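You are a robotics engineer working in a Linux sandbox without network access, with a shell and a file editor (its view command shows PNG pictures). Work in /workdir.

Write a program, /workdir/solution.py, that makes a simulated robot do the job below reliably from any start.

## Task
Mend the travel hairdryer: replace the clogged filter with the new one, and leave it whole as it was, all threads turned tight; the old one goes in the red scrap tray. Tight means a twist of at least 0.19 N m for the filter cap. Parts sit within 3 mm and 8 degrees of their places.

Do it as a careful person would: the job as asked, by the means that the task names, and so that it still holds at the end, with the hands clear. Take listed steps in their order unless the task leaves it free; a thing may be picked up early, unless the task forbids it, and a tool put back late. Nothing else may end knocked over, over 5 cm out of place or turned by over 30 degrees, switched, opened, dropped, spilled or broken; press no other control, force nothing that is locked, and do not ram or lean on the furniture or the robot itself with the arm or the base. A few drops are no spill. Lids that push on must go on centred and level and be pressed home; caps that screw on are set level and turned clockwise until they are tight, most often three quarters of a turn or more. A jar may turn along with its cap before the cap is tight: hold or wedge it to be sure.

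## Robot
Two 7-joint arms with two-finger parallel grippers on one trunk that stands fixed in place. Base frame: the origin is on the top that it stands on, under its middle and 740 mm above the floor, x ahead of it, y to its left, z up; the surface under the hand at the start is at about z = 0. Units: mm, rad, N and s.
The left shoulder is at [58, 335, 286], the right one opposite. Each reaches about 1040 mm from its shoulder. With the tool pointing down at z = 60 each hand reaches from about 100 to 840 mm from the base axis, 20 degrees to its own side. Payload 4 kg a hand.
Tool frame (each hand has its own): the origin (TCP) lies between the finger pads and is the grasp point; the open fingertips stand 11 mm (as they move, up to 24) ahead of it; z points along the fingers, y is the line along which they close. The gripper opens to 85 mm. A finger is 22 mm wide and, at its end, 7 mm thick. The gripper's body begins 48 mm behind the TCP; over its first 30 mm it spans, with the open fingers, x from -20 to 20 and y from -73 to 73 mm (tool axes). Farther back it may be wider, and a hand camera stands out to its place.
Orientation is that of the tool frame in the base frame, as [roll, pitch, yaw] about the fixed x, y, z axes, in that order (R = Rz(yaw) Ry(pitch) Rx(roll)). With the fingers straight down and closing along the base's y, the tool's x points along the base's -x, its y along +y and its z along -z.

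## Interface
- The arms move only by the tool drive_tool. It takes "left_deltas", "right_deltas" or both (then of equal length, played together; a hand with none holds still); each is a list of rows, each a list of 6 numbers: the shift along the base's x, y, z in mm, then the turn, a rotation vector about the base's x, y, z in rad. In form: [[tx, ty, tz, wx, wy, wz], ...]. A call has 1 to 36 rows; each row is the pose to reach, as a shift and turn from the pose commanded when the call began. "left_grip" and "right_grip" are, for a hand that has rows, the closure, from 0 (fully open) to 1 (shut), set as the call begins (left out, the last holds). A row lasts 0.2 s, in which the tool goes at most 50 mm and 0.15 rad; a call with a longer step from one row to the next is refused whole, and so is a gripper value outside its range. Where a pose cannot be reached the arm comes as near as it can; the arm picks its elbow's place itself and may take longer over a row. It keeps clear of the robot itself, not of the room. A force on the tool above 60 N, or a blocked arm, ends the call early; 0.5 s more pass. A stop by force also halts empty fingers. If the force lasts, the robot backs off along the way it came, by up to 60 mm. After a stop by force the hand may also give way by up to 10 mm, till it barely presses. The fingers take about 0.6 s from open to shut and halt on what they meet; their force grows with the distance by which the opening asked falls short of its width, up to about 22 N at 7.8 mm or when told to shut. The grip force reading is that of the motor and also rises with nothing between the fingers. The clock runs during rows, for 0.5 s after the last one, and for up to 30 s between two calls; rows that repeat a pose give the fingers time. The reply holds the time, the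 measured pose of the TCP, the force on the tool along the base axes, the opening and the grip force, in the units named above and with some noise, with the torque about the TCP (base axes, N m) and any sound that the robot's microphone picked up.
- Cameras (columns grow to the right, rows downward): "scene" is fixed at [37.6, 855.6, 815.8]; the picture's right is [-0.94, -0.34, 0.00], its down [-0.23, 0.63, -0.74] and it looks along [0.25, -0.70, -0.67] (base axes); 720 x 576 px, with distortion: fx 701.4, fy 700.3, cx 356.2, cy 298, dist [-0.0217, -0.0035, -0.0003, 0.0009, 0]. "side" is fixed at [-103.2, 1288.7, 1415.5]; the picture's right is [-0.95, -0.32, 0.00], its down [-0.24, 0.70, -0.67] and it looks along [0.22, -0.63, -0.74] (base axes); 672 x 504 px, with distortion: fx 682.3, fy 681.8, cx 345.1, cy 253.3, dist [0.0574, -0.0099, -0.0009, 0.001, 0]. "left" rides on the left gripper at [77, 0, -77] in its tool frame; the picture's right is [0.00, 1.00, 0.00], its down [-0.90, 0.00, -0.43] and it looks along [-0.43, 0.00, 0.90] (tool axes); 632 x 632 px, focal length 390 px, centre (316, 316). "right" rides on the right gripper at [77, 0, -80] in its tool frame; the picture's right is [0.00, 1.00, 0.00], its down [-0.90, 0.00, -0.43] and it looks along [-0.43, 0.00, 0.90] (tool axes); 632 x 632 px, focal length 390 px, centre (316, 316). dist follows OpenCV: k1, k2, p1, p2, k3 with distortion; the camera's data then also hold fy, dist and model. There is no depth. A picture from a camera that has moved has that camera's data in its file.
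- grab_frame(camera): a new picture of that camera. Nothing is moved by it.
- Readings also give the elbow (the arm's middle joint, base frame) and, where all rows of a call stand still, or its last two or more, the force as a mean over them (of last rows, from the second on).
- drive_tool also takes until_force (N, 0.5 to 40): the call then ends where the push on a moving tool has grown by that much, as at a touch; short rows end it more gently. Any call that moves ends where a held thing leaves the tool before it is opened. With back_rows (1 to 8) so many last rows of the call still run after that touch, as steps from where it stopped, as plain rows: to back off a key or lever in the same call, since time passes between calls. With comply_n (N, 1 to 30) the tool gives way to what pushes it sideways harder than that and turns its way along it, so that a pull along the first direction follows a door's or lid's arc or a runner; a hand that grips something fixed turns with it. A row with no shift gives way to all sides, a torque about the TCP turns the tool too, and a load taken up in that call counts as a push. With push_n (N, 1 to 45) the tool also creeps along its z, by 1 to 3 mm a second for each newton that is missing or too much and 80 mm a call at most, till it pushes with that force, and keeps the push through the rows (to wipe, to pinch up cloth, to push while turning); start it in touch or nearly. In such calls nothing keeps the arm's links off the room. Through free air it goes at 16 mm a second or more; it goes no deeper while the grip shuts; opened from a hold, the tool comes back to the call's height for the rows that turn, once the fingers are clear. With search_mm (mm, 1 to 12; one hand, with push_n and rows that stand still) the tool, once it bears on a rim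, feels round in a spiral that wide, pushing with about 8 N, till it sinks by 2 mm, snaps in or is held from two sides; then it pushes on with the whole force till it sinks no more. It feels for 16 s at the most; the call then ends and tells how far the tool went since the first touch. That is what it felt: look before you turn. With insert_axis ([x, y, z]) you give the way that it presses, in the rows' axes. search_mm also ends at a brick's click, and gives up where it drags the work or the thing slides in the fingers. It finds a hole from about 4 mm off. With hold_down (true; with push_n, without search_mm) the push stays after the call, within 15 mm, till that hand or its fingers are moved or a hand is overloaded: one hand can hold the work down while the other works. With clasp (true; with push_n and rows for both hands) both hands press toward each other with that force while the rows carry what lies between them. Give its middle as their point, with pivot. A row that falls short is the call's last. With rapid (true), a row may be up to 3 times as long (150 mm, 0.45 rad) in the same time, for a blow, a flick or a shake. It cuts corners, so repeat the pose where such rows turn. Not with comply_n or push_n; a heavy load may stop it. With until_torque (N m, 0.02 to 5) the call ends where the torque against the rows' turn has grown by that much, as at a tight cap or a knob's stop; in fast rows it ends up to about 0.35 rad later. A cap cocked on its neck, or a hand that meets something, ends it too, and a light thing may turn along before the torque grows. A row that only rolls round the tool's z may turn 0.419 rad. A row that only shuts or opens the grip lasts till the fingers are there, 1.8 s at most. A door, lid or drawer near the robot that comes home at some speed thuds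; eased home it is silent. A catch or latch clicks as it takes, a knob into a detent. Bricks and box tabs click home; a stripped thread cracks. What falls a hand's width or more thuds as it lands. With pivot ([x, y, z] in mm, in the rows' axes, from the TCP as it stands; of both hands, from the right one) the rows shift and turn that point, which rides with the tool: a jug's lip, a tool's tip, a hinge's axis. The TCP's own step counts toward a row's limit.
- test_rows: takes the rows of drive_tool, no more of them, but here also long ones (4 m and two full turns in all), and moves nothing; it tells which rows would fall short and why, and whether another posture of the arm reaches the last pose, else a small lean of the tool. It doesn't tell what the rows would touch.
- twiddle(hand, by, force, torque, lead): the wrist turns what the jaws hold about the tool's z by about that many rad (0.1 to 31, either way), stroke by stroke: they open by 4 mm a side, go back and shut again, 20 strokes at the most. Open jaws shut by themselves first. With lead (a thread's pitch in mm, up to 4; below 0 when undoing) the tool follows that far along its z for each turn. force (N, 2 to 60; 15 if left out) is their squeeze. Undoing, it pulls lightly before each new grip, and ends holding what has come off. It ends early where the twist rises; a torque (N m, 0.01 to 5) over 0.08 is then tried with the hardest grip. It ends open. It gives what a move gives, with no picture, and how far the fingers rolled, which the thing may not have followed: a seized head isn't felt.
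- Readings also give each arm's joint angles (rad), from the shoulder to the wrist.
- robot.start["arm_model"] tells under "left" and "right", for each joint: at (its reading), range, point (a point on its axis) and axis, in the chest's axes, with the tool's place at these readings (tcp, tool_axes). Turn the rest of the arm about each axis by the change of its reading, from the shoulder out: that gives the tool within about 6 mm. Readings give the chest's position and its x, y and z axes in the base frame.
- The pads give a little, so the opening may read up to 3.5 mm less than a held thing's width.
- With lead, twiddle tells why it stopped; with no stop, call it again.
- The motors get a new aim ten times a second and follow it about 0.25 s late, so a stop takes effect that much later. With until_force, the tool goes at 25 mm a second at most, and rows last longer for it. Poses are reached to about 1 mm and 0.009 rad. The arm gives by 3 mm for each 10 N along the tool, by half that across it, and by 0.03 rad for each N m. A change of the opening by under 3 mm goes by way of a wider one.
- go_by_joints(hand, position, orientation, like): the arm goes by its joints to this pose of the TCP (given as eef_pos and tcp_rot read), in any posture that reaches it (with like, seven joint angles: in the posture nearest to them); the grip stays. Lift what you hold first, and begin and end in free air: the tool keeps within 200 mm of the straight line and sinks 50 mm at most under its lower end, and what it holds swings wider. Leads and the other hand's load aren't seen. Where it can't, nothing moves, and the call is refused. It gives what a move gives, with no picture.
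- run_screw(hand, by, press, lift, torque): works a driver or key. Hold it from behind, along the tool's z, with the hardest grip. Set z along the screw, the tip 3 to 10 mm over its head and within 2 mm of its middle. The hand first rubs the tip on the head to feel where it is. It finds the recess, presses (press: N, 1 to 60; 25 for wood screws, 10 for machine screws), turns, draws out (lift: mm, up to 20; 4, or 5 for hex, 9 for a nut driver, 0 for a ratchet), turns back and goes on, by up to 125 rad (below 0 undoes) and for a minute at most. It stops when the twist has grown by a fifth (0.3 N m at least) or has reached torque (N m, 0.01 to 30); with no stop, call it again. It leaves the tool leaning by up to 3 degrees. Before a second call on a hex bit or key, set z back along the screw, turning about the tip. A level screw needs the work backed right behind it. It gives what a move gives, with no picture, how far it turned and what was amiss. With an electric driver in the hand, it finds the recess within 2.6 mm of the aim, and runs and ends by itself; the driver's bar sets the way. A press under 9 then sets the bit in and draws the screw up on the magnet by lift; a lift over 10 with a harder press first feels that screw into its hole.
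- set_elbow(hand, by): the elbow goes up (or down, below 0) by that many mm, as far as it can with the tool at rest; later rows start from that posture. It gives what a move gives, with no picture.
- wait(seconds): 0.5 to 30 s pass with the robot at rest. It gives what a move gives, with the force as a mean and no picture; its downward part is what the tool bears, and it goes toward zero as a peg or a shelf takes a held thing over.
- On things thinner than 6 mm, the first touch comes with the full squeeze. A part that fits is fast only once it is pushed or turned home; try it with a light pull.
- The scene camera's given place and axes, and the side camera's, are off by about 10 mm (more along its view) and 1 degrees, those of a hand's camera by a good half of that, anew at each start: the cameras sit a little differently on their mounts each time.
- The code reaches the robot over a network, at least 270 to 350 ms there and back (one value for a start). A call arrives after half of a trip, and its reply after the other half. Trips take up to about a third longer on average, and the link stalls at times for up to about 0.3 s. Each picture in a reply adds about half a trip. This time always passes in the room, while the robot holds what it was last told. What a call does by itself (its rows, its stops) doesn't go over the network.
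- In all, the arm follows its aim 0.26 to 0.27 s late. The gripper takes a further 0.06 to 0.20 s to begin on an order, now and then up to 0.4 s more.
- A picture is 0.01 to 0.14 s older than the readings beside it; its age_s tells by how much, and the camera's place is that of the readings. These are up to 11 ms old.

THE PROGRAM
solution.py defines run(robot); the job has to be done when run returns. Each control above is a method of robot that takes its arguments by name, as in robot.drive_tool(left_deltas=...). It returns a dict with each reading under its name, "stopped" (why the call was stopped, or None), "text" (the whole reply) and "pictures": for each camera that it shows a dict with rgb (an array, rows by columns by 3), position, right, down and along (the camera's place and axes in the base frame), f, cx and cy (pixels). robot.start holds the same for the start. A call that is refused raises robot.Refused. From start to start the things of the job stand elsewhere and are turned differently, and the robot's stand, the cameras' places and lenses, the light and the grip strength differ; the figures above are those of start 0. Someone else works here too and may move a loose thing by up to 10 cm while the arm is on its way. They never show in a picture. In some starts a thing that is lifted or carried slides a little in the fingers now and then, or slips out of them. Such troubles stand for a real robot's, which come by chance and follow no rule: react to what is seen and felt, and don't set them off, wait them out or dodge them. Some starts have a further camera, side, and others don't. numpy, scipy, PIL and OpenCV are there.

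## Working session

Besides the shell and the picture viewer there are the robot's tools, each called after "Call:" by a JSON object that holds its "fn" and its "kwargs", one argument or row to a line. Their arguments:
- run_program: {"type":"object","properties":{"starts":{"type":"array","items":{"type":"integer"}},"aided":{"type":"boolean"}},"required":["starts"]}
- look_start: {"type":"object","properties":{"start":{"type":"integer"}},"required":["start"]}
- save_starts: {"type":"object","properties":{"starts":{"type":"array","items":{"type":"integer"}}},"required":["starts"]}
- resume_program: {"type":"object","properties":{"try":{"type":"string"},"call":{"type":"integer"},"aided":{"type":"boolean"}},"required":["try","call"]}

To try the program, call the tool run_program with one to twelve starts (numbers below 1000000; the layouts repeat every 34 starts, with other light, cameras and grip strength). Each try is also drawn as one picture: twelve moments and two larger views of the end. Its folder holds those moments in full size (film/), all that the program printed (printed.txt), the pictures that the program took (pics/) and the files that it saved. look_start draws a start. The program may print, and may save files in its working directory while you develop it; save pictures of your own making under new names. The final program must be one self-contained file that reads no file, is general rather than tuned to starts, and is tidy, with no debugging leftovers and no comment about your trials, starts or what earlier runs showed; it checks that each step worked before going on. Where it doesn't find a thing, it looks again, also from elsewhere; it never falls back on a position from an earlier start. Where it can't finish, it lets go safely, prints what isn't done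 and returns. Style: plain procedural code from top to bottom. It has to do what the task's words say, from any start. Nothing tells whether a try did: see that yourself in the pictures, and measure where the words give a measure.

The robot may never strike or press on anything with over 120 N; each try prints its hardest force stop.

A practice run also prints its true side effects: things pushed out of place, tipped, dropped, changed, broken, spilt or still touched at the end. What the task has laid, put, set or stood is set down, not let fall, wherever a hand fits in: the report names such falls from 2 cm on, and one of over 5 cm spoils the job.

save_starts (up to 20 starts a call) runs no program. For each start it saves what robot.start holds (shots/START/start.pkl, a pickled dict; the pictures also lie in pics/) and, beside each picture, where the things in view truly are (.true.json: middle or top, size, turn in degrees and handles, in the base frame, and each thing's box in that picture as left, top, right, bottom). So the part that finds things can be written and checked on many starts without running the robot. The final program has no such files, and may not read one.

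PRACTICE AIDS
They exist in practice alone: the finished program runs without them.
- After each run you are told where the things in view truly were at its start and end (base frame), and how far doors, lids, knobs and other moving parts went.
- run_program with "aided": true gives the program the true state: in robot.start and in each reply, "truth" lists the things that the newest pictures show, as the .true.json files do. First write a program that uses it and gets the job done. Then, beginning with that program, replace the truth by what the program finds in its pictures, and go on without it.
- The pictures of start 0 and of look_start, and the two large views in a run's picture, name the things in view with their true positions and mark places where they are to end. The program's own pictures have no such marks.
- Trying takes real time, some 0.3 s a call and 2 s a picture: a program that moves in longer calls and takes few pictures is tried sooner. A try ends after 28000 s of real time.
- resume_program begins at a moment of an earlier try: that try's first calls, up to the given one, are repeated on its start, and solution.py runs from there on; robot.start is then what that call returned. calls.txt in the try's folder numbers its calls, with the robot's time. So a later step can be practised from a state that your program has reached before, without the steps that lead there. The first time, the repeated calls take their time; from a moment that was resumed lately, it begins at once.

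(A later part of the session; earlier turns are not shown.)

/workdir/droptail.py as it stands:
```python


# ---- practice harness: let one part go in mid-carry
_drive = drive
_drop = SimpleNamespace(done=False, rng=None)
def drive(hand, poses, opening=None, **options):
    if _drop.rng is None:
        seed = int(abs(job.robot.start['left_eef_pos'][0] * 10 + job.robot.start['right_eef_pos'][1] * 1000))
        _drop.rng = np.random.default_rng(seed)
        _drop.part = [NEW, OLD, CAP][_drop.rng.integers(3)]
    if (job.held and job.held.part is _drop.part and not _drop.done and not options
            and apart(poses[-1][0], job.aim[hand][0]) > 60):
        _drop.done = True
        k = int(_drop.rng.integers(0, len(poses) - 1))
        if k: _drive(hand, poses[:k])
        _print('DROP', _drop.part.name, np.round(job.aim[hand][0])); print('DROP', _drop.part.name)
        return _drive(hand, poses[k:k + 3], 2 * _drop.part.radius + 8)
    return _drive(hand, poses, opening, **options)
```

Call:
{"fn": "run_program", "kwargs": {
  "starts": [204,206,207,208,210,212,214,216,218,220,222,224]
}}

```text
start 204: the program ran to its end; ended at 406 s after 158 calls; force stops 0; side effects: none; picture: runs/024_start204/film.png
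truly, at the start (base frame, mm): new filter middle [302.0, 376.0, 11.0], turned -34.0 degrees; filter cap middle [203.0, 303.0, 151.0], turned 0.0 degrees; clogged filter middle [203.0, 303.0, 149.0], turned 0.0 degrees; scrap tray top [225.0, 138.0, 4.0], turned -98.0 degrees; dryer leaflet middle [566.0, 179.0, 133.0], turned -95.0 degrees; travel dryer middle [268.0, 303.0, 77.0], turned 0.0 degrees; long pin row middle [265.0, -17.0, 14.0], turned -94.0 degrees; long pin row middle [265.0, -62.0, 14.0], turned -90.0 degrees; red scrap tray middle [225.0, 138.0, 13.0], turned -98.0 degrees; short pin row middle [265.0, -107.0, 14.0], turned -86.0 degrees; long pin row middle [265.0, -152.0, 14.0], turned -94.0 degrees
truly, at the end (base frame, mm): new filter middle [205.0, 303.0, 149.0], turned 124.0 degrees; filter cap middle [204.0, 303.0, 151.0], turned 7.0 degrees; clogged filter middle [223.0, 139.0, 15.0], turned -46.0 degrees; scrap tray top [225.0, 138.0, 4.0], turned -98.0 degrees; travel dryer middle [269.0, 304.0, 77.0], turned 0.0 degrees; red scrap tray middle [225.0, 138.0, 13.0], turned -98.0 degrees; dryer leaflet middle [566.0, 179.0, 133.0], turned -95.0 degrees; long pin row middle [265.0, -17.0, 14.0], turned -94.0 degrees; long pin row middle [182.0, -37.0, 14.0], turned -94.0 degrees
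Setback: the new filter has to be taken again from straight above

start 206: the program ran to its end; ended at 324 s after 109 calls; force stops 0; side effects: none; picture: runs/024_start206/film.png
truly, at the start (base frame, mm): new filter middle [347.0, 215.0, 11.0], turned -56.0 degrees; filter cap middle [253.0, 303.0, 151.0], turned 0.0 degrees; clogged filter middle [253.0, 303.0, 149.0], turned 0.0 degrees; scrap tray top [218.0, 134.0, 4.0], turned -82.0 degrees; travel dryer middle [318.0, 303.0, 77.0], turned 0.0 degrees; long pin row middle [315.0, -17.0, 14.0], turned -94.0 degrees; long pin row middle [315.0, -62.0, 14.0], turned -90.0 degrees; long pin row middle [232.0, -37.0, 14.0], turned -94.0 degrees; red scrap tray middle [218.0, 134.0, 13.0], turned -82.0 degrees; dryer leaflet middle [633.0, 189.0, 133.0], turned -90.0 degrees; short pin row middle [315.0, -107.0, 14.0], turned -86.0 degrees; long pin row middle [315.0, -152.0, 14.0], turned -94.0 degrees
truly, at the end (base frame, mm): new filter middle [254.0, 304.0, 149.0], turned 88.0 degrees; filter cap middle [254.0, 303.0, 151.0], turned -7.0 degrees; clogged filter middle [219.0, 132.0, 15.0], turned -62.0 degrees; scrap tray top [218.0, 134.0, 4.0], turned -82.0 degrees; travel dryer middle [319.0, 303.0, 77.0], turned 0.0 degrees; red scrap tray middle [218.0, 134.0, 13.0], turned -82.0 degrees; long pin row middle [315.0, -17.0, 14.0], turned -94.0 degrees; dryer leaflet middle [633.0, 189.0, 133.0], turned -90.0 degrees; long pin row middle [232.0, -37.0, 14.0], turned -94.0 degrees

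start 207: the program ran to its end; ended at 345 s after 129 calls; force stops 0; side effects: none; picture: runs/024_start207/film.png
truly, at the start (base frame, mm): new filter middle [39.0, 584.0, 11.0], turned 145.0 degrees; filter cap middle [153.0, 553.0, 151.0], turned 0.0 degrees; clogged filter middle [153.0, 553.0, 149.0], turned 0.0 degrees; scrap tray top [207.0, 389.0, 4.0], turned -149.0 degrees; hairbrush leaflet middle [531.0, -17.0, 133.0], turned -90.0 degrees; travel dryer middle [218.0, 553.0, 77.0], turned 0.0 degrees; long pin row middle [215.0, 8.0, 14.0], turned -86.0 degrees; short pin row middle [215.0, 53.0, 14.0], turned -90.0 degrees; long pin row middle [215.0, 98.0, 14.0], turned -94.0 degrees; short pin row middle [215.0, 143.0, 14.0], turned -86.0 degrees; brush grip middle [213.0, -85.0, 9.0], turned -85.0 degrees; long pin row middle [215.0, 188.0, 14.0], turned -90.0 degrees
truly, at the end (base frame, mm): new filter middle [154.0, 553.0, 149.0], turned 102.0 degrees; filter cap middle [153.0, 553.0, 151.0], turned 6.0 degrees; clogged filter middle [203.0, 389.0, 15.0], turned 61.0 degrees; scrap tray top [207.0, 389.0, 4.0], turned -149.0 degrees; travel dryer middle [218.0, 553.0, 77.0], turned 0.0 degrees; red scrap tray middle [207.0, 389.0, 13.0], turned -149.0 degrees; dryer leaflet middle [490.0, 441.0, 133.0], turned -91.0 degrees; peg block middle [207.0, -192.0, 10.0], turned -90.0 degrees; long pin row middle [215.0, 233.0, 14.0], turned -94.0 degrees; long pin row middle [132.0, 213.0, 14.0], turned -94.0 degrees

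start 208: the program ran to its end; ended at 360 s after 128 calls; force stops 0; side effects: none; picture: runs/024_start208/film.png
truly, at the start (base frame, mm): new filter middle [328.0, 190.0, 11.0], turned 65.0 degrees; filter cap middle [203.0, 303.0, 151.0], turned 0.0 degrees; clogged filter middle [203.0, 303.0, 149.0], turned 0.0 degrees; scrap tray top [153.0, 185.0, 4.0], turned -99.0 degrees; travel dryer middle [268.0, 303.0, 77.0], turned 0.0 degrees; dryer leaflet middle [525.0, 192.0, 133.0], turned -91.0 degrees; long pin row middle [265.0, -17.0, 14.0], turned -94.0 degrees; long pin row middle [265.0, -62.0, 14.0], turned -90.0 degrees
truly, at the end (base frame, mm): new filter middle [205.0, 303.0, 149.0], turned -44.0 degrees; filter cap middle [204.0, 303.0, 151.0], turned -120.0 degrees; clogged filter middle [153.0, 184.0, 15.0], turned -52.0 degrees; scrap tray top [153.0, 185.0, 4.0], turned -99.0 degrees; travel dryer middle [269.0, 303.0, 77.0], turned 1.0 degrees; red scrap tray middle [153.0, 185.0, 13.0], turned -99.0 degrees; dryer leaflet middle [525.0, 192.0, 133.0], turned -91.0 degrees; long pin row middle [265.0, -17.0, 14.0], turned -94.0 degrees; long pin row middle [182.0, -37.0, 14.0], turned -94.0 degrees
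Setback: the cap is not where it was

start 210: the program ran to its end; ended at 341 s after 124 calls; force stops 0; side effects: none; picture: runs/024_start210/film.png
truly, at the start (base frame, mm): new filter middle [330.0, 428.0, 11.0], turned -6.0 degrees; filter cap middle [153.0, 553.0, 151.0], turned 0.0 degrees; clogged filter middle [153.0, 553.0, 149.0], turned 0.0 degrees; scrap tray top [200.0, 403.0, 4.0], turned -96.0 degrees; hairbrush leaflet middle [531.0, -17.0, 133.0], turned -90.0 degrees; travel dryer middle [218.0, 553.0, 77.0], turned 0.0 degrees; short pin row middle [215.0, 143.0, 14.0], turned -86.0 degrees
truly, at the end (base frame, mm): new filter middle [153.0, 553.0, 149.0], turned 26.0 degrees; filter cap middle [154.0, 553.0, 151.0], turned -150.0 degrees; clogged filter middle [195.0, 399.0, 15.0], turned -72.0 degrees; scrap tray top [200.0, 403.0, 4.0], turned -96.0 degrees; travel dryer middle [219.0, 553.0, 77.0], turned 0.0 degrees; red scrap tray middle [200.0, 403.0, 13.0], turned -96.0 degrees; dryer leaflet middle [513.0, 436.0, 133.0], turned -92.0 degrees; peg block middle [207.0, -192.0, 10.0], turned -90.0 degrees; long pin row middle [215.0, 233.0, 14.0], turned -94.0 degrees; long pin row middle [132.0, 213.0, 14.0], turned -94.0 degrees

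start 212: the program ran to its end; ended at 336 s after 129 calls; force stops 0; side effects: none; picture: runs/024_start212/film.png
truly, at the start (base frame, mm): new filter middle [333.0, 185.0, 11.0], turned -98.0 degrees; filter cap middle [203.0, 303.0, 151.0], turned 0.0 degrees; clogged filter middle [203.0, 303.0, 149.0], turned 0.0 degrees; scrap tray top [210.0, 138.0, 4.0], turned -104.0 degrees; travel dryer middle [268.0, 303.0, 77.0], turned 0.0 degrees; dryer leaflet middle [575.0, 174.0, 133.0], turned -88.0 degrees; long pin row middle [265.0, -17.0, 14.0], turned -94.0 degrees; long pin row middle [265.0, -62.0, 14.0], turned -90.0 degrees; red scrap tray middle [210.0, 138.0, 13.0], turned -104.0 degrees
truly, at the end (base frame, mm): new filter middle [204.0, 302.0, 149.0], turned 152.0 degrees; filter cap middle [204.0, 303.0, 151.0], turned -2.0 degrees; clogged filter middle [211.0, 137.0, 15.0], turned 120.0 degrees; scrap tray top [210.0, 138.0, 4.0], turned -104.0 degrees; travel dryer middle [269.0, 303.0, 77.0], turned 0.0 degrees; red scrap tray middle [210.0, 138.0, 13.0], turned -104.0 degrees; long pin row middle [265.0, -17.0, 14.0], turned -94.0 degrees; dryer leaflet middle [575.0, 174.0, 133.0], turned -88.0 degrees; long pin row middle [182.0, -37.0, 14.0], turned -94.0 degrees

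start 214: the program ran to its end; ended at 324 s after 117 calls; force stops 0; side effects: none; picture: runs/024_start214/film.png
truly, at the start (base frame, mm): new filter middle [316.0, 215.0, 11.0], turned -120.0 degrees; filter cap middle [203.0, 303.0, 151.0], turned 0.0 degrees; clogged filter middle [203.0, 303.0, 149.0], turned 0.0 degrees; scrap tray top [178.0, 188.0, 4.0], turned -69.0 degrees; long pin row middle [265.0, -17.0, 14.0], turned -94.0 degrees; dryer leaflet middle [573.0, 178.0, 133.0], turned -91.0 degrees; long pin row middle [265.0, -62.0, 14.0], turned -90.0 degrees; short pin row middle [265.0, -107.0, 14.0], turned -86.0 degrees; travel dryer middle [268.0, 303.0, 77.0], turned 0.0 degrees; long pin row middle [182.0, -37.0, 14.0], turned -94.0 degrees; long pin row middle [265.0, -152.0, 14.0], turned -94.0 degrees; red scrap tray middle [178.0, 188.0, 13.0], turned -69.0 degrees; short pin row middle [265.0, -197.0, 14.0], turned -90.0 degrees; brush body middle [182.0, -197.0, 7.0], turned -90.0 degrees; hairbrush leaflet middle [581.0, -267.0, 133.0], turned -90.0 degrees
truly, at the end (base frame, mm): new filter middle [204.0, 303.0, 149.0], turned -6.0 degrees; filter cap middle [204.0, 302.0, 151.0], turned -1.0 degrees; clogged filter middle [174.0, 188.0, 15.0], turned -25.0 degrees; scrap tray top [178.0, 188.0, 4.0], turned -69.0 degrees; travel dryer middle [269.0, 304.0, 77.0], turned 1.0 degrees; red scrap tray middle [178.0, 188.0, 13.0], turned -69.0 degrees; long pin row middle [265.0, -17.0, 14.0], turned -94.0 degrees; dryer leaflet middle [573.0, 178.0, 133.0], turned -91.0 degrees; long pin row middle [182.0, -37.0, 14.0], turned -94.0 degrees

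start 216: the program ran to its end; ended at 307 s after 107 calls; force stops 0; side effects: none; picture: runs/024_start216/film.png
truly, at the start (base frame, mm): new filter middle [272.0, 171.0, 11.0], turned -93.0 degrees; filter cap middle [203.0, 303.0, 151.0], turned 0.0 degrees; clogged filter middle [203.0, 303.0, 149.0], turned 0.0 degrees; scrap tray top [141.0, 190.0, 4.0], turned -109.0 degrees; dryer leaflet middle [568.0, 190.0, 133.0], turned -90.0 degrees; long pin row middle [265.0, -17.0, 14.0], turned -94.0 degrees; travel dryer middle [268.0, 303.0, 77.0], turned 0.0 degrees; long pin row middle [265.0, -62.0, 14.0], turned -90.0 degrees; short pin row middle [265.0, -107.0, 14.0], turned -86.0 degrees; long pin row middle [182.0, -37.0, 14.0], turned -94.0 degrees; long pin row middle [265.0, -152.0, 14.0], turned -94.0 degrees
truly, at the end (base frame, mm): new filter middle [204.0, 303.0, 149.0], turned -102.0 degrees; filter cap middle [203.0, 303.0, 151.0], turned -8.0 degrees; clogged filter middle [140.0, 189.0, 15.0], turned -66.0 degrees; scrap tray top [141.0, 190.0, 4.0], turned -109.0 degrees; travel dryer middle [268.0, 303.0, 77.0], turned 1.0 degrees; red scrap tray middle [141.0, 190.0, 13.0], turned -109.0 degrees; dryer leaflet middle [568.0, 190.0, 133.0], turned -90.0 degrees; long pin row middle [265.0, -17.0, 14.0], turned -94.0 degrees; long pin row middle [182.0, -37.0, 14.0], turned -94.0 degrees

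start 218: the program ran to its end; ended at 315 s after 117 calls; force stops 0; side effects: none; picture: runs/024_start218/film.png
truly, at the start (base frame, mm): new filter middle [367.0, 209.0, 11.0], turned -100.0 degrees; filter cap middle [203.0, 303.0, 151.0], turned 0.0 degrees; clogged filter middle [203.0, 303.0, 149.0], turned 0.0 degrees; scrap tray top [166.0, 163.0, 4.0], turned -105.0 degrees; dryer leaflet middle [563.0, 188.0, 133.0], turned -92.0 degrees; travel dryer middle [268.0, 303.0, 77.0], turned 0.0 degrees; long pin row middle [265.0, -17.0, 14.0], turned -94.0 degrees; long pin row middle [265.0, -62.0, 14.0], turned -90.0 degrees; hairbrush leaflet middle [581.0, -267.0, 133.0], turned -90.0 degrees; short pin row middle [265.0, -107.0, 14.0], turned -86.0 degrees; long pin row middle [265.0, -152.0, 14.0], turned -94.0 degrees; long pin row middle [182.0, -37.0, 14.0], turned -94.0 degrees
truly, at the end (base frame, mm): new filter middle [203.0, 303.0, 149.0], turned -117.0 degrees; filter cap middle [204.0, 303.0, 151.0], turned -1.0 degrees; clogged filter middle [163.0, 164.0, 15.0], turned -54.0 degrees; scrap tray top [166.0, 163.0, 4.0], turned -105.0 degrees; travel dryer middle [269.0, 303.0, 77.0], turned 0.0 degrees; red scrap tray middle [166.0, 163.0, 13.0], turned -105.0 degrees; dryer leaflet middle [563.0, 188.0, 133.0], turned -92.0 degrees; long pin row middle [265.0, -17.0, 14.0], turned -94.0 degrees; long pin row middle [182.0, -37.0, 14.0], turned -94.0 degrees

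start 220: the program ran to its end; ended at 344 s after 134 calls; force stops 0; side effects: none; picture: runs/024_start220/film.png
truly, at the start (base frame, mm): new filter middle [285.0, 189.0, 11.0], turned 176.0 degrees; filter cap middle [203.0, 303.0, 151.0], turned 0.0 degrees; clogged filter middle [203.0, 303.0, 149.0], turned 0.0 degrees; scrap tray top [129.0, 184.0, 4.0], turned -55.0 degrees; dryer leaflet middle [562.0, 180.0, 133.0], turned -91.0 degrees; long pin row middle [265.0, -17.0, 14.0], turned -94.0 degrees; travel dryer middle [268.0, 303.0, 77.0], turned 0.0 degrees; long pin row middle [265.0, -62.0, 14.0], turned -90.0 degrees; short pin row middle [265.0, -107.0, 14.0], turned -86.0 degrees; long pin row middle [182.0, -37.0, 14.0], turned -94.0 degrees; long pin row middle [265.0, -152.0, 14.0], turned -94.0 degrees; hairbrush leaflet middle [581.0, -267.0, 133.0], turned -90.0 degrees
truly, at the end (base frame, mm): new filter middle [204.0, 303.0, 149.0], turned -148.0 degrees; filter cap middle [204.0, 303.0, 151.0], turned -5.0 degrees; clogged filter middle [130.0, 185.0, 15.0], turned -20.0 degrees; scrap tray top [129.0, 184.0, 4.0], turned -55.0 degrees; travel dryer middle [269.0, 304.0, 77.0], turned 1.0 degrees; red scrap tray middle [129.0, 184.0, 13.0], turned -55.0 degrees; dryer leaflet middle [562.0, 180.0, 133.0], turned -91.0 degrees; long pin row middle [265.0, -17.0, 14.0], turned -94.0 degrees; long pin row middle [182.0, -37.0, 14.0], turned -94.0 degrees
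Setback: the cap is not where it was

start 222: the program ran to its end; ended at 318 s after 116 calls; force stops 0; side effects: none; picture: runs/024_start222/film.png
truly, at the start (base frame, mm): new filter middle [349.0, 202.0, 11.0], turned -151.0 degrees; filter cap middle [203.0, 303.0, 151.0], turned 0.0 degrees; clogged filter middle [203.0, 303.0, 149.0], turned 0.0 degrees; scrap tray top [217.0, 187.0, 4.0], turned 180.0 degrees; long pin row middle [265.0, -17.0, 14.0], turned -94.0 degrees; long pin row middle [265.0, -62.0, 14.0], turned -90.0 degrees; short pin row middle [265.0, -107.0, 14.0], turned -86.0 degrees; dryer leaflet middle [582.0, 171.0, 133.0], turned -90.0 degrees; long pin row middle [265.0, -152.0, 14.0], turned -94.0 degrees; long pin row middle [182.0, -37.0, 14.0], turned -94.0 degrees; short pin row middle [265.0, -197.0, 14.0], turned -90.0 degrees; red scrap tray middle [217.0, 187.0, 13.0], turned 180.0 degrees; travel dryer middle [268.0, 303.0, 77.0], turned 0.0 degrees; brush body middle [182.0, -197.0, 7.0], turned -90.0 degrees; long pin row middle [265.0, -242.0, 14.0], turned -86.0 degrees; hairbrush leaflet middle [581.0, -267.0, 133.0], turned -90.0 degrees
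truly, at the end (base frame, mm): new filter middle [205.0, 303.0, 149.0], turned -155.0 degrees; filter cap middle [204.0, 303.0, 151.0], turned -2.0 degrees; clogged filter middle [217.0, 187.0, 15.0], turned -102.0 degrees; scrap tray top [217.0, 187.0, 4.0], turned 180.0 degrees; travel dryer middle [269.0, 303.0, 77.0], turned 0.0 degrees; red scrap tray middle [217.0, 187.0, 13.0], turned 180.0 degrees; long pin row middle [265.0, -17.0, 14.0], turned -94.0 degrees; long pin row middle [182.0, -37.0, 14.0], turned -94.0 degrees; dryer leaflet middle [582.0, 171.0, 133.0], turned -90.0 degrees

start 224: the program ran to its end; ended at 323 s after 122 calls; force stops 0; side effects: none; picture: runs/024_start224/film.png
truly, at the start (base frame, mm): new filter middle [210.0, 178.0, 11.0], turned -99.0 degrees; filter cap middle [253.0, 303.0, 151.0], turned 0.0 degrees; clogged filter middle [253.0, 303.0, 149.0], turned 0.0 degrees; scrap tray top [359.0, 189.0, 4.0], turned -35.0 degrees; long pin row middle [315.0, -17.0, 14.0], turned -94.0 degrees; long pin row middle [315.0, -62.0, 14.0], turned -90.0 degrees; red scrap tray middle [359.0, 189.0, 13.0], turned -35.0 degrees; short pin row middle [315.0, -107.0, 14.0], turned -86.0 degrees; long pin row middle [232.0, -37.0, 14.0], turned -94.0 degrees; travel dryer middle [318.0, 303.0, 77.0], turned 0.0 degrees; dryer leaflet middle [601.0, 191.0, 133.0], turned -90.0 degrees; long pin row middle [315.0, -152.0, 14.0], turned -94.0 degrees; short pin row middle [315.0, -197.0, 14.0], turned -90.0 degrees; brush body middle [232.0, -197.0, 7.0], turned -90.0 degrees; long pin row middle [315.0, -242.0, 14.0], turned -86.0 degrees
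truly, at the end (base frame, mm): new filter middle [253.0, 304.0, 149.0], turned -144.0 degrees; filter cap middle [253.0, 304.0, 151.0], turned -8.0 degrees; clogged filter middle [357.0, 190.0, 15.0], turned -42.0 degrees; scrap tray top [359.0, 189.0, 4.0], turned -35.0 degrees; travel dryer middle [319.0, 303.0, 77.0], turned -1.0 degrees; red scrap tray middle [359.0, 189.0, 13.0], turned -35.0 degrees; dryer leaflet middle [601.0, 191.0, 133.0], turned -90.0 degrees; long pin row middle [315.0, -17.0, 14.0], turned -94.0 degrees; long pin row middle [232.0, -37.0, 14.0], turned -94.0 degrees
```

```bash
cd /workdir && python3 st.py runs/024_*
```

```text
024_start204 ev [1.28] ins 1 tw -10.8 9.39T slide [] fin 166.4 0.2 tests 0 oor 0 unw 0 
024_start206 ev [1.35] ins 1 tw -12.4 9.477T slide [] fin 166.6 0.4 tests 0 oor 0 unw 0 
024_start207 ev [1.26] ins 1 tw -12.2 9.233T slide [] fin 166.8 0.5 tests 0 oor 0 unw 0 
024_start208 ev [0.64] ins 1 tw -10.8 11.79T slide [] fin 166.5 0.1 tests 0 oor 0 unw 0  cap [272. 112.]->[340.  66.] 83
024_start210 ev [1.26] ins 1 tw -12.2 12.16T slide [] fin 166.4 0.1 tests 0 oor 0 unw 0 
024_start212 ev [1.01] ins 2 tw -10.8 9.215T slide [] fin 166.5 0.1 tests 0 oor 0 unw 0 
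024_start214 ev [0.69] ins 1 tw -10.6 9.215T slide [] fin 166.6 0.2 tests 0 oor 0 unw 0 
024_start216 ev [0.76] ins 1 tw -10.8 9.233T slide [] fin 166.6 0.0 tests 0 oor 0 unw 0 
024_start218 ev [1.61] ins 1 tw -10.9 9.215T slide [] fin 166.4 0.6 tests 0 oor 0 unw 0 
024_start220 ev [1.62] ins 1 tw -10.8 9.215T slide [] fin 166.4 0.5 tests 0 oor 0 unw 0  cap [254.  93.]->[194.  41.] 79
024_start222 ev [1.68] ins 1 tw -10.8 9.233T slide [] fin 166.2 0.3 tests 0 oor 0 unw 0 
024_start224 ev [1.12] ins 1 tw -12.4 9.303T slide [] fin 166.7 0.3 tests 0 oor 0 unw 0 
```

View /workdir/runs/024_start210/film.png

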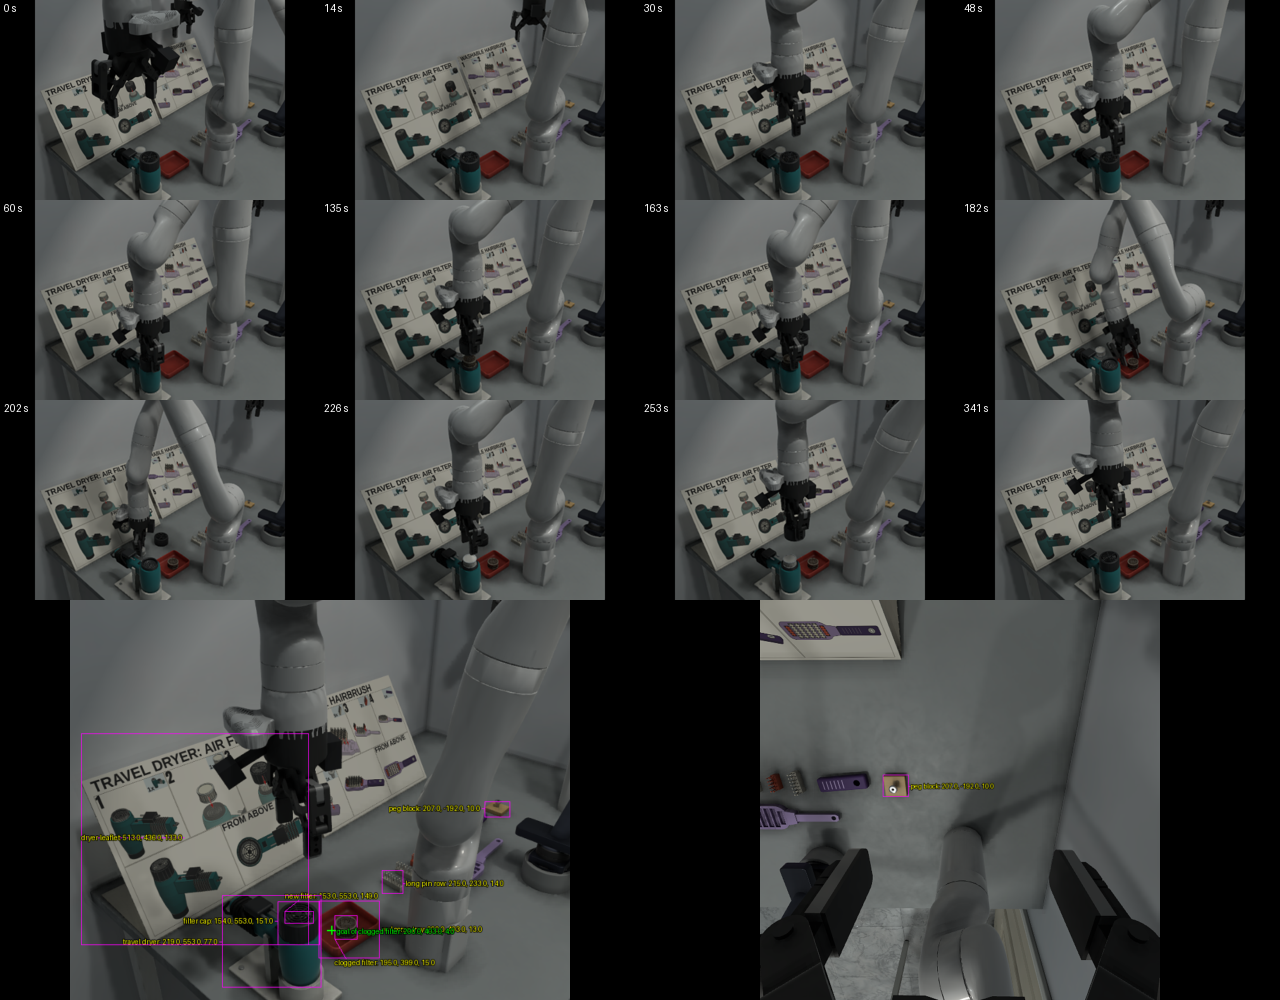

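```bash
cd /workdir && ls runs/024_start210; for s in 210 208 207; do echo == $s; grep -n -B9 -A1 'twiddle<screw' runs/024_start$s/log.txt | cut -c1-330 | grep -v home_in; done; for d in runs/0[12]*; do [ -f $d/log.txt ] && grep 'twiddle<screw' $d/log.txt | grep -o 'rolled: [0-9.]*' | cut -c9-12; done | sort -n | tr '\n' ' '
```

```text
calls.txt
film
film.png
log.txt
pics
printed.txt
solution.py
== 210
137-    new filter: level[153.1 550.1 160. ] top[153.3 550.4 160.8] score 1.40 tilt 0.9 tone 1.25 contrast 0.85
138-#111 257s drive bring_over_neck<screw_cap_on<insist l p[152.7, 553.4, 192.8] r[0.0, 1.18] w56.7 q[-0.2, -0.0, 1.0, 2.3, 0.0, 0.9, -0.0]  
139-#112 look left look<bring_over_neck<screw_cap_on
140-    cap: level[150.7 547.7 192.8] top[152.6 552.1 197.3] score 1.45 tilt 0.0 tone 0.13 contrast 0.73
145-#117 265s drive touch<lower_on_neck<screw_cap_on l p[153.1, 551.5, 170.1] r[0.0, 1.18] w56.7 q[-0.2, 0.1, 1.0, 2.3, -0.1, 0.8, 0.1] stopped in row 5 (left hand): the force on the tool changed by as much as was asked; the c 
146:#118 333s twidd twiddle<screw_cap_on<insist l p[153.4, 552.8, 166.4] r[0.02, 1.48] w71.1 q[-0.5, 0.1, 0.8, 2.3, -0.1, 0.8, -0.2] the twist at the wrist rose to the torque asked for ['fingers rolled: 12.165', 'strokes: 7']
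147-#119 335s drive set_opening<screw_cap_on<insist l p[153.4, 552.8, 166.4] r[0.02, 1.48] w85.2 q[-0.5, 0.1, 0.8, 2.3, -0.1, 0.8, -0.2]  
== 208
145-    cap: level[187.6 285.6 260.8] top[192.6 290.2 267.3] score 1.71 tilt 0.4 tone 0.19 contrast 0.59
146-    new filter: level[203.9 302.7 160. ] top[204.1 302.9 160.6] score 1.42 tilt 2.4 tone 1.01 contrast 0.73
147-#116 277s drive bring_over_neck<screw_cap_on<insist r p[202.7, 303.7, 190.0] r[0.0, 0.75] w56.4 q[1.3, 0.9, -0.1, 0.8, 0.1, 1.5, -0.6]  
148-#117 look right look<bring_over_neck<screw_cap_on
149-    cap: level[197.3 298.1 190. ] top[202.6 303.  197. ] score 1.70 tilt 1.0 tone 0.13 contrast 0.38
153-#121 284s drive touch<lower_on_neck<screw_cap_on r p[204.1, 303.8, 170.2] r[0.0, 0.75] w56.4 q[1.3, 0.9, -0.1, 0.8, 0.1, 1.4, -0.6] stopped in row 6 (right hand): the force on the tool changed by as much as was asked; the  
154:#122 351s twidd twiddle<screw_cap_on<insist r p[203.8, 305.4, 163.9] r[0.0, 1.44] w69.8 q[1.3, 1.0, -0.2, 0.8, 0.2, 1.4, -0.0] the twist at the wrist rose to the torque asked for ['fingers rolled: 11.798', 'strokes: 7']
155-#123 353s drive set_opening<screw_cap_on<insist r p[203.7, 305.4, 163.9] r[0.0, 1.44] w84.6 q[1.3, 1.0, -0.2, 0.8, 0.2, 1.4, -0.0]  
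== 207
142-    new filter: level[153.2 553.  160. ] top[153.4 553.4 161.3] score 1.45 tilt 0.9 tone 1.11 contrast 0.77
143-#116 278s drive bring_over_neck<screw_cap_on<insist l p[155.0, 554.9, 192.5] r[0.0, 1.16] w56.3 q[-2.3, 0.1, -1.1, 2.2, 0.1, 0.9, -0.1]  
144-#117 look left look<bring_over_neck<screw_cap_on
145-    cap: level[151.  547.4 192.5] top[153.1 552.7 197.9] score 1.52 tilt 0.5 tone 0.17 contrast 0.88
150-#122 286s drive touch<lower_on_neck<screw_cap_on l p[154.8, 555.0, 164.5] r[0.0, 1.17] w56.3 q[-2.1, 0.2, -1.1, 2.3, 0.2, 0.8, -0.3] stopped in row 8 (left hand): the force on the tool changed by as much as was asked; the c 
151:#123 334s twidd twiddle<screw_cap_on<insist l p[151.7, 555.7, 161.8] r[-0.01, -1.03] w70.6 q[-2.3, 0.6, -1.6, 2.3, 0.8, 1.0, 1.3] the twist at the wrist rose to the torque asked for ['fingers rolled: 9.233', 'strokes: 5']
152-#124 335s drive set_opening<screw_cap_on<insist l p[151.8, 555.7, 161.8] r[-0.01, -1.03] w85.2 q[-2.3, 0.6, -1.6, 2.3, 0.8, 1.0, 1.3]  
0.03 0.03 0.03 0.03 3.15 8.74 9.12 9.21 9.21 9.21 9.21 9.21 9.21 9.21 9.21 9.21 9.21 9.23 9.23 9.23 9.23 9.23 9.23 9.23 9.30 9.30 9.39 9.39 9.39 9.44 9.44 9.47 11.0 11.0 11.0 11.0 11.0 11.6 11.6 11.7 11.7 11.7 11.7 11.8 11.8 11.8 11.8 11.8 11.9 12.0 12.0 12.0 12.0 12.0 12.0 12.1 12.1 12.1 12.1 12.2 12.4 12.4 12.5 14.0 14.8 14.8 14.8 14.8 15.0 15.0 15.1 15.5 
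```

```bash
cd /workdir && cat prog.py devtail.py droptail.py > solution.py
```

```text
(no output)
```

Call:
{"fn": "run_program", "kwargs": {
  "starts": [301,302,303,304,305,309,311,313],
  "aided": true
}}

```text
start 301: the program ran to its end; ended at 366 s after 146 calls; force stops 0; side effects: none; picture: runs/025_start301/film.png
truly, at the start (base frame, mm): new filter middle [373.0, 196.0, 11.0], turned 161.0 degrees; filter cap middle [203.0, 303.0, 151.0], turned 0.0 degrees; clogged filter middle [203.0, 303.0, 149.0], turned 0.0 degrees; scrap tray top [183.0, 104.0, 4.0], turned 171.0 degrees; long pin row middle [265.0, -17.0, 14.0], turned -94.0 degrees; long pin row middle [265.0, -62.0, 14.0], turned -90.0 degrees; travel dryer middle [268.0, 303.0, 77.0], turned 0.0 degrees; short pin row middle [265.0, -107.0, 14.0], turned -86.0 degrees; dryer leaflet middle [576.0, 188.0, 133.0], turned -89.0 degrees; long pin row middle [265.0, -152.0, 14.0], turned -94.0 degrees; long pin row middle [182.0, -37.0, 14.0], turned -94.0 degrees; red scrap tray middle [183.0, 104.0, 13.0], turned 171.0 degrees; short pin row middle [265.0, -197.0, 14.0], turned -90.0 degrees; brush body middle [182.0, -197.0, 7.0], turned -90.0 degrees; long pin row middle [265.0, -242.0, 14.0], turned -86.0 degrees; hairbrush leaflet middle [581.0, -267.0, 133.0], turned -90.0 degrees
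truly, at the end (base frame, mm): new filter middle [204.0, 303.0, 149.0], turned -173.0 degrees; filter cap middle [204.0, 303.0, 151.0], turned -139.0 degrees; clogged filter middle [183.0, 105.0, 15.0], turned 31.0 degrees; scrap tray top [183.0, 104.0, 4.0], turned 171.0 degrees; travel dryer middle [269.0, 303.0, 77.0], turned 0.0 degrees; red scrap tray middle [183.0, 104.0, 13.0], turned 171.0 degrees; long pin row middle [265.0, -17.0, 14.0], turned -94.0 degrees; dryer leaflet middle [576.0, 188.0, 133.0], turned -89.0 degrees; long pin row middle [182.0, -37.0, 14.0], turned -94.0 degrees
DROP new filter [281. 253. 241.]
Setback: the new filter has left the fingers

start 302: the program ran to its end; ended at 320 s after 119 calls; force stops 0; side effects: filter worn was dropped, not set down; picture: runs/025_start302/film.png
truly, at the start (base frame, mm): new filter middle [96.0, 631.0, 11.0], turned -45.0 degrees; filter cap middle [153.0, 553.0, 151.0], turned 0.0 degrees; clogged filter middle [153.0, 553.0, 149.0], turned 0.0 degrees; scrap tray top [237.0, 428.0, 4.0], turned -104.0 degrees; hairbrush leaflet middle [531.0, -17.0, 133.0], turned -90.0 degrees; travel dryer middle [218.0, 553.0, 77.0], turned 0.0 degrees; short pin row middle [215.0, 53.0, 14.0], turned -90.0 degrees; long pin row middle [215.0, 8.0, 14.0], turned -86.0 degrees; long pin row middle [215.0, 98.0, 14.0], turned -94.0 degrees; short pin row middle [215.0, 143.0, 14.0], turned -86.0 degrees; long pin row middle [215.0, 188.0, 14.0], turned -90.0 degrees; brush grip middle [213.0, -85.0, 9.0], turned -85.0 degrees; long pin row middle [215.0, 233.0, 14.0], turned -94.0 degrees; brush body middle [132.0, 53.0, 7.0], turned -90.0 degrees; long pin row middle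 [132.0, 213.0, 14.0], turned -94.0 degrees; peg block middle [207.0, -192.0, 10.0], turned -90.0 degrees
truly, at the end (base frame, mm): new filter middle [154.0, 553.0, 149.0], turned -91.0 degrees; filter cap middle [154.0, 553.0, 151.0], turned -1.0 degrees; clogged filter middle [221.0, 450.0, 24.0], turned 94.0 degrees; scrap tray top [236.0, 428.0, 4.0], turned -103.0 degrees; travel dryer middle [219.0, 553.0, 77.0], turned 0.0 degrees; red scrap tray middle [236.0, 428.0, 13.0], turned -103.0 degrees; dryer leaflet middle [449.0, 424.0, 133.0], turned -91.0 degrees; peg block middle [207.0, -192.0, 10.0], turned -90.0 degrees; long pin row middle [215.0, 233.0, 14.0], turned -94.0 degrees; long pin row middle [132.0, 213.0, 14.0], turned -94.0 degrees
DROP clogged filter [237. 447. 220.]
Setback: the clogged filter has left the fingers

start 303: the program ran to its end; ended at 324 s after 119 calls; force stops 0; side effects: filter worn was dropped, not set down; picture: runs/025_start303/film.png
truly, at the start (base frame, mm): new filter middle [308.0, 142.0, 11.0], turned 123.0 degrees; filter cap middle [203.0, 303.0, 151.0], turned 0.0 degrees; clogged filter middle [203.0, 303.0, 149.0], turned 0.0 degrees; scrap tray top [198.0, 172.0, 4.0], turned -103.0 degrees; dryer leaflet middle [581.0, 183.0, 133.0], turned -90.0 degrees; long pin row middle [265.0, -17.0, 14.0], turned -94.0 degrees; long pin row middle [265.0, -62.0, 14.0], turned -90.0 degrees; travel dryer middle [268.0, 303.0, 77.0], turned 0.0 degrees; short pin row middle [265.0, -107.0, 14.0], turned -86.0 degrees; long pin row middle [182.0, -37.0, 14.0], turned -94.0 degrees; red scrap tray middle [198.0, 172.0, 13.0], turned -103.0 degrees; long pin row middle [265.0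, -152.0, 14.0], turned -94.0 degrees; short pin row middle [265.0, -197.0, 14.0], turned -90.0 degrees; brush body middle [182.0, -197.0, 7.0], turned -90.0 degrees
truly, at the end (base frame, mm): new filter middle [203.0, 303.0, 149.0], turned 74.0 degrees; filter cap middle [204.0, 303.0, 151.0], turned -2.0 degrees; clogged filter middle [207.0, 191.0, 15.0], turned -124.0 degrees; scrap tray top [198.0, 172.0, 4.0], turned -103.0 degrees; travel dryer middle [269.0, 303.0, 77.0], turned 0.0 degrees; red scrap tray middle [198.0, 172.0, 13.0], turned -103.0 degrees; long pin row middle [265.0, -17.0, 14.0], turned -94.0 degrees; dryer leaflet middle [581.0, 183.0, 133.0], turned -90.0 degrees; long pin row middle [182.0, -37.0, 14.0], turned -94.0 degrees
DROP clogged filter [211. 212. 220.]
Setback: the clogged filter has left the fingers

start 304: the program ran to its end; ended at 358 s after 136 calls; force stops 0; side effects: filter worn was dropped, not set down; picture: runs/025_start304/film.png
truly, at the start (base frame, mm): new filter middle [385.0, 156.0, 11.0], turned 175.0 degrees; filter cap middle [203.0, 303.0, 151.0], turned 0.0 degrees; clogged filter middle [203.0, 303.0, 149.0], turned 0.0 degrees; scrap tray top [163.0, 158.0, 4.0], turned -78.0 degrees; dryer leaflet middle [577.0, 187.0, 133.0], turned -90.0 degrees; long pin row middle [265.0, -17.0, 14.0], turned -94.0 degrees; travel dryer middle [268.0, 303.0, 77.0], turned 0.0 degrees; long pin row middle [265.0, -62.0, 14.0], turned -90.0 degrees; short pin row middle [265.0, -107.0, 14.0], turned -86.0 degrees; long pin row middle [182.0, -37.0, 14.0], turned -94.0 degrees; long pin row middle [265.0, -152.0, 14.0], turned -94.0 degrees; hairbrush leaflet middle [581.0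, -267.0, 133.0], turned -90.0 degrees
truly, at the end (base frame, mm): new filter middle [204.0, 304.0, 149.0], turned 116.0 degrees; filter cap middle [204.0, 303.0, 151.0], turned 141.0 degrees; clogged filter middle [198.0, 186.0, 36.0], turned -2.0 degrees; scrap tray top [163.0, 158.0, 4.0], turned -78.0 degrees; travel dryer middle [269.0, 303.0, 77.0], turned 0.0 degrees; red scrap tray middle [163.0, 158.0, 13.0], turned -78.0 degrees; long pin row middle [265.0, -17.0, 14.0], turned -94.0 degrees; dryer leaflet middle [577.0, 187.0, 133.0], turned -90.0 degrees; long pin row middle [182.0, -37.0, 14.0], turned -94.0 degrees
DROP clogged filter [202. 229. 220.]
Setback: the clogged filter has left the fingers
Setback: the clogged filter has moved
Setback: the cap is not where it was

start 305: the program ran to its end; ended at 364 s after 135 calls; force stops 0; side effects: none; picture: runs/025_start305/film.png
truly, at the start (base frame, mm): new filter middle [295.0, 201.0, 11.0], turned -176.0 degrees; filter cap middle [203.0, 303.0, 151.0], turned 0.0 degrees; clogged filter middle [203.0, 303.0, 149.0], turned 0.0 degrees; scrap tray top [158.0, 112.0, 4.0], turned 22.0 degrees; travel dryer middle [268.0, 303.0, 77.0], turned 0.0 degrees; long pin row middle [265.0, -17.0, 14.0], turned -94.0 degrees; dryer leaflet middle [541.0, 187.0, 133.0], turned -94.0 degrees; long pin row middle [265.0, -62.0, 14.0], turned -90.0 degrees; short pin row middle [265.0, -107.0, 14.0], turned -86.0 degrees; long pin row middle [265.0, -152.0, 14.0], turned -94.0 degrees; long pin row middle [182.0, -37.0, 14.0], turned -94.0 degrees; short pin row middle [265.0, -197.0, 14.0], turned -90.0 degrees; red scrap tray middle [158.0, 112.0, 13.0], turned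 22.0 degrees; brush body middle [182.0, -197.0, 7.0], turned -90.0 degrees; hairbrush leaflet middle [581.0, -267.0, 133.0], turned -90.0 degrees; long pin row middle [265.0, -242.0, 14.0], turned -86.0 degrees
truly, at the end (base frame, mm): new filter middle [204.0, 303.0, 149.0], turned -106.0 degrees; filter cap middle [204.0, 303.0, 151.0], turned -121.0 degrees; clogged filter middle [159.0, 111.0, 15.0], turned 73.0 degrees; scrap tray top [158.0, 112.0, 4.0], turned 22.0 degrees; travel dryer middle [269.0, 303.0, 77.0], turned 0.0 degrees; red scrap tray middle [158.0, 112.0, 13.0], turned 22.0 degrees; dryer leaflet middle [541.0, 187.0, 133.0], turned -94.0 degrees; long pin row middle [265.0, -17.0, 14.0], turned -94.0 degrees; long pin row middle [182.0, -37.0, 14.0], turned -94.0 degrees
DROP new filter [284. 216. 225.]
Setback: the new filter has left the fingers

start 309: the program ran to its end; ended at 396 s after 152 calls; force stops 0; side effects: none; picture: runs/025_start309/film.png
truly, at the start (base frame, mm): new filter middle [39.0, 584.0, 11.0], turned 145.0 degrees; filter cap middle [153.0, 553.0, 151.0], turned 0.0 degrees; clogged filter middle [153.0, 553.0, 149.0], turned 0.0 degrees; scrap tray top [207.0, 389.0, 4.0], turned -149.0 degrees; hairbrush leaflet middle [531.0, -17.0, 133.0], turned -90.0 degrees; travel dryer middle [218.0, 553.0, 77.0], turned 0.0 degrees; short pin row middle [215.0, 53.0, 14.0], turned -90.0 degrees; long pin row middle [215.0, 98.0, 14.0], turned -94.0 degrees; long pin row middle [215.0, 8.0, 14.0], turned -86.0 degrees; short pin row middle [215.0, 143.0, 14.0], turned -86.0 degrees; long pin row middle [215.0, 188.0, 14.0], turned -90.0 degrees; long pin row middle [215.0,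 233.0, 14.0], turned -94.0 degrees; brush grip middle [213.0, -85.0, 9.0], turned -85.0 degrees; brush body middle [132.0, 53.0, 7.0], turned -90.0 degrees
truly, at the end (base frame, mm): new filter middle [154.0, 552.0, 149.0], turned 100.0 degrees; filter cap middle [154.0, 553.0, 151.0], turned -171.0 degrees; clogged filter middle [205.0, 388.0, 15.0], turned 62.0 degrees; scrap tray top [207.0, 389.0, 4.0], turned -148.0 degrees; travel dryer middle [219.0, 553.0, 77.0], turned 1.0 degrees; red scrap tray middle [207.0, 389.0, 13.0], turned -148.0 degrees; dryer leaflet middle [490.0, 441.0, 133.0], turned -91.0 degrees; peg block middle [207.0, -192.0, 10.0], turned -90.0 degrees; long pin row middle [215.0, 233.0, 14.0], turned -94.0 degrees; long pin row middle [132.0, 213.0, 14.0], turned -94.0 degrees
DROP cap [245. 488. 220.]
Setback: the cap has left the fingers
Setback: the cap is not where it was

start 311: the program ran to its end; ended at 399 s after 150 calls; force stops 0; side effects: none; picture: runs/025_start311/film.png
truly, at the start (base frame, mm): new filter middle [64.0, 586.0, 11.0], turned -123.0 degrees; filter cap middle [153.0, 553.0, 151.0], turned 0.0 degrees; clogged filter middle [153.0, 553.0, 149.0], turned 0.0 degrees; scrap tray top [204.0, 422.0, 4.0], turned -159.0 degrees; hairbrush leaflet middle [531.0, -17.0, 133.0], turned -90.0 degrees; travel dryer middle [218.0, 553.0, 77.0], turned 0.0 degrees; long pin row middle [215.0, 98.0, 14.0], turned -94.0 degrees; short pin row middle [215.0, 53.0, 14.0], turned -90.0 degrees; short pin row middle [215.0, 143.0, 14.0], turned -86.0 degrees; long pin row middle [215.0, 8.0, 14.0], turned -86.0 degrees; long pin row middle [215.0, 188.0, 14.0], turned -90.0 degrees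; long pin row middle [215.0, 233.0, 14.0], turned -94.0 degrees; brush grip middle [213.0, -85.0, 9.0], turned -85.0 degrees; dryer leaflet middle [531.0, 433.0, 133.0], turned -90.0 degrees
truly, at the end (base frame, mm): new filter middle [154.0, 553.0, 149.0], turned -175.0 degrees; filter cap middle [154.0, 552.0, 151.0], turned -139.0 degrees; clogged filter middle [208.0, 416.0, 15.0], turned 11.0 degrees; scrap tray top [204.0, 422.0, 4.0], turned -160.0 degrees; travel dryer middle [219.0, 553.0, 77.0], turned 1.0 degrees; red scrap tray middle [204.0, 422.0, 13.0], turned -160.0 degrees; peg block middle [207.0, -192.0, 10.0], turned -90.0 degrees; long pin row middle [215.0, 233.0, 14.0], turned -94.0 degrees; dryer leaflet middle [531.0, 433.0, 133.0], turned -90.0 degrees; long pin row middle [132.0, 213.0, 14.0], turned -94.0 degrees
DROP clogged filter [210. 457. 220.]
Setback: the clogged filter has left the fingers

start 313: the program ran to its end; ended at 511 s after 159 calls; force stops 0; side effects: pin row tipped; pin row tipped; pin row tipped; pin row tipped; pin row tipped; pin row was pushed out of place; picture: runs/025_start313/film.png
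truly, at the start (base frame, mm): new filter middle [334.0, 229.0, 11.0], turned -91.0 degrees; filter cap middle [203.0, 303.0, 151.0], turned 0.0 degrees; clogged filter middle [203.0, 303.0, 149.0], turned 0.0 degrees; scrap tray top [178.0, 127.0, 4.0], turned -79.0 degrees; long pin row middle [265.0, -17.0, 14.0], turned -94.0 degrees; long pin row middle [265.0, -62.0, 14.0], turned -90.0 degrees; short pin row middle [265.0, -107.0, 14.0], turned -86.0 degrees; long pin row middle [265.0, -152.0, 14.0], turned -94.0 degrees; dryer leaflet middle [582.0, 189.0, 133.0], turned -90.0 degrees; long pin row middle [182.0, -37.0, 14.0], turned -94.0 degrees; travel dryer middle [268.0, 303.0, 77.0], turned 0.0 degrees; short pin row middle [265.0, -197.0, 14.0], turned -90.0 degrees; red scrap tray middle [178.0, 127.0, 13.0], turned -79.0 degrees; brush body middle [182.0, -197.0, 7.0], turned -90.0 degrees; long pin row middle [265.0, -242.0, 14.0], turned -86.0 degrees; hairbrush leaflet middle [581.0, -267.0, 133.0], turned -90.0 degrees
truly, at the end (base frame, mm): new filter middle [334.0, 229.0, 11.0], turned -91.0 degrees; filter cap middle [242.0, -99.0, 20.0], turned -25.0 degrees; clogged filter middle [204.0, 302.0, 149.0], turned 0.0 degrees; scrap tray top [178.0, 127.0, 4.0], turned -79.0 degrees; travel dryer middle [269.0, 303.0, 77.0], turned 0.0 degrees; brush grip middle [263.0, -335.0, 9.0], turned -85.0 degrees; long pin row middle [265.0, -242.0, 14.0], turned -86.0 degrees; hairbrush leaflet middle [581.0, -267.0, 133.0], turned -90.0 degrees; peg block middle [257.0, -442.0, 10.0], turned -90.0 degrees; short pin row middle [264.0, -214.0, 5.0], turned 86.0 degrees; long pin row middle [263.0, -184.0, 5.0], turned 78.0 degrees; short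 pin row middle [271.0, -145.0, 5.0], turned 83.0 degrees; brush body middle [182.0, -198.0, 7.0], turned -90.0 degrees
DROP cap [232. 281. 220.]
Setback: the cap has left the fingers
Setback: the cap is not to be seen
Setback: the cap is not where it was
Setback: no hand gets at the cap
Setback: no hand gets at the cap
Setback: no hand gets at the cap
Setback: no hand gets at the cap
Setback: no hand gets at the cap
Setback: no hand gets at the cap
Setback: no hand gets at the cap
Setback: no hand gets at the cap
Setback: no hand gets at the cap
Not done: take the cap off
Not done: put the clogged filter in the tray
Not done: fit the new filter
Not done: screw the cap on tight
```

```bash
cd /workdir && python3 st.py runs/023_* 2>&1 | cut -c1-150; grep -n -A32 'DROP' runs/025_start304/log.txt | cut -c1-190 | grep -v 'drive'
```

```text
023_start102 ev [1.33] ins 2 tw -10.8 9.39T slide [] fin 166.7 0.4 tests 0 oor 0 unw 0 
023_start105 ev [1.14] ins 1 tw -12.2 9.128T slide [] fin 166.6 0.4 tests 0 oor 0 unw 0 
023_start107 ev [1.45] ins 1 tw -12.2 15.18 3.159T slide [] fin 166.8 0.3 tests 0 oor 0 unw 0 
023_start110 ev [1.02] ins 1 tw -10.8 14.83 0.035T slide [] fin 166.8 0.5 tests 0 oor 0 unw 0 
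023_start111 ev [1.45] ins 1 tw -10.8 11.88T slide [] fin 166.8 0.7 tests 0 oor 0 unw 0 
023_start117 ev [1.01] ins 1 tw -12.2 12.25T slide [] fin 166.5 0.3 tests 1 oor 0 unw 0  new filter [278. 434.]->[228. 460.] 55
023_start119 ev [1.42] ins 1 tw -12.2 12.06T slide [] fin 166.7 0.3 tests 0 oor 0 unw 0  new filter [215. 383.]->[191. 320.] 67
023_start121 ev [1.19] ins 2 tw -12.2 12.16T slide [-2.6, 4.9, 5.2, 5.3] fin 166.7 0.4 tests 0 oor 0 unw 0 
023_start124 ev [0.95] ins 1 tw -10.8 9.215T slide [] fin 166.5 0.3 tests 0 oor 0 unw 0  cap [343. 173.]->[392. 148.] 55
023_start128 ev [1.47] ins 1 tw -12.2 12.06T slide [] fin 166.9 0.3 tests 0 oor 0 unw 0  cap [ 31. 582.]->[ 48. 535.] 51
023_start132 ev [0.86] ins 2 tw -12.2 12.06T slide [] fin 166.6 0.0 tests 0 oor 0 unw 0 
023_start7 ev [1.04] ins 1 tw -10.8 11.69T slide [] fin 166.8 0.9 tests 0 oor 0 unw 0  cap [311. 135.]->[274.  98.] 53
81:DROP clogged filter
83-Setback: the clogged filter has left the fingers
87-#60 look right look<look_around<search
88-    TRUTH [('new filter', [385.0, 156.0, 11.0], 175.0, 0), ('filter cap', [294.0, 172.0, 16.0], -172.0, 0), ('clogged filter', [198.0, 186.0, 36.0], -2.0, 0)]
90-#62 look right look<look_around<search
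91-    TRUTH [('new filter', [385.0, 156.0, 11.0], 175.0, 0), ('filter cap', [294.0, 172.0, 16.0], -172.0, 0), ('clogged filter', [198.0, 186.0, 36.0], -2.0, 0)]
93-#64 look right look<look_around<search
94-    TRUTH [('new filter', [385.0, 156.0, 11.0], 175.0, 0), ('filter cap', [294.0, 172.0, 16.0], -172.0, 0), ('clogged filter', [198.0, 186.0, 36.0], -2.0, 0)]
95-    round clogged filter 22.0 [(array([198.4, 184.7,  22. ]), np.float64(1.64)), (array([198.1, 184.1,  22. ]), np.float64(1.58)), (array([203.9, 182.7,  22. ]), np.float64(1.46))]
97-#67 look right look<confirm<pick_up
98-    TRUTH [('new filter', [385.0, 156.0, 11.0], 175.0, 0), ('filter cap', [294.0, 172.0, 16.0], -172.0, 0), ('clogged filter', [198.0, 186.0, 36.0], -2.0, 0)]
99-    clogged filter: level[195.2 190.9  22. ] top[198.9 184.8  43.7] score 1.40 tilt 14.5 tone 0.51 contrast 0.59
101-#69 look right look<confirm<pick_up
102-    TRUTH [('new filter', [385.0, 156.0, 11.0], 175.0, 0), ('filter cap', [294.0, 172.0, 16.0], -172.0, 0), ('clogged filter', [198.0, 186.0, 36.0], -2.0, 0)]
103-    clogged filter: level[189.1 202.   22. ] top[191.4 198.1  28.1] score 1.61 tilt 0.1 tone 0.35 contrast 0.96
104-Setback: the clogged filter has moved
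107-Done: put the clogged filter in the tray
109-#74 look right look<confirm<pick_up
110-    TRUTH [('new filter', [385.0, 156.0, 11.0], 175.0, 0), ('filter cap', [294.0, 172.0, 16.0], -172.0, 0), ('clogged filter', [198.0, 186.0, 36.0], -2.0, 0)]
111-    new filter: level[385.5 156.4  22. ] top[385.4 156.8  23.3] score 1.82 tilt 0.9 tone 1.86 contrast 1.04
113-#76 look right look<confirm<pick_up
```

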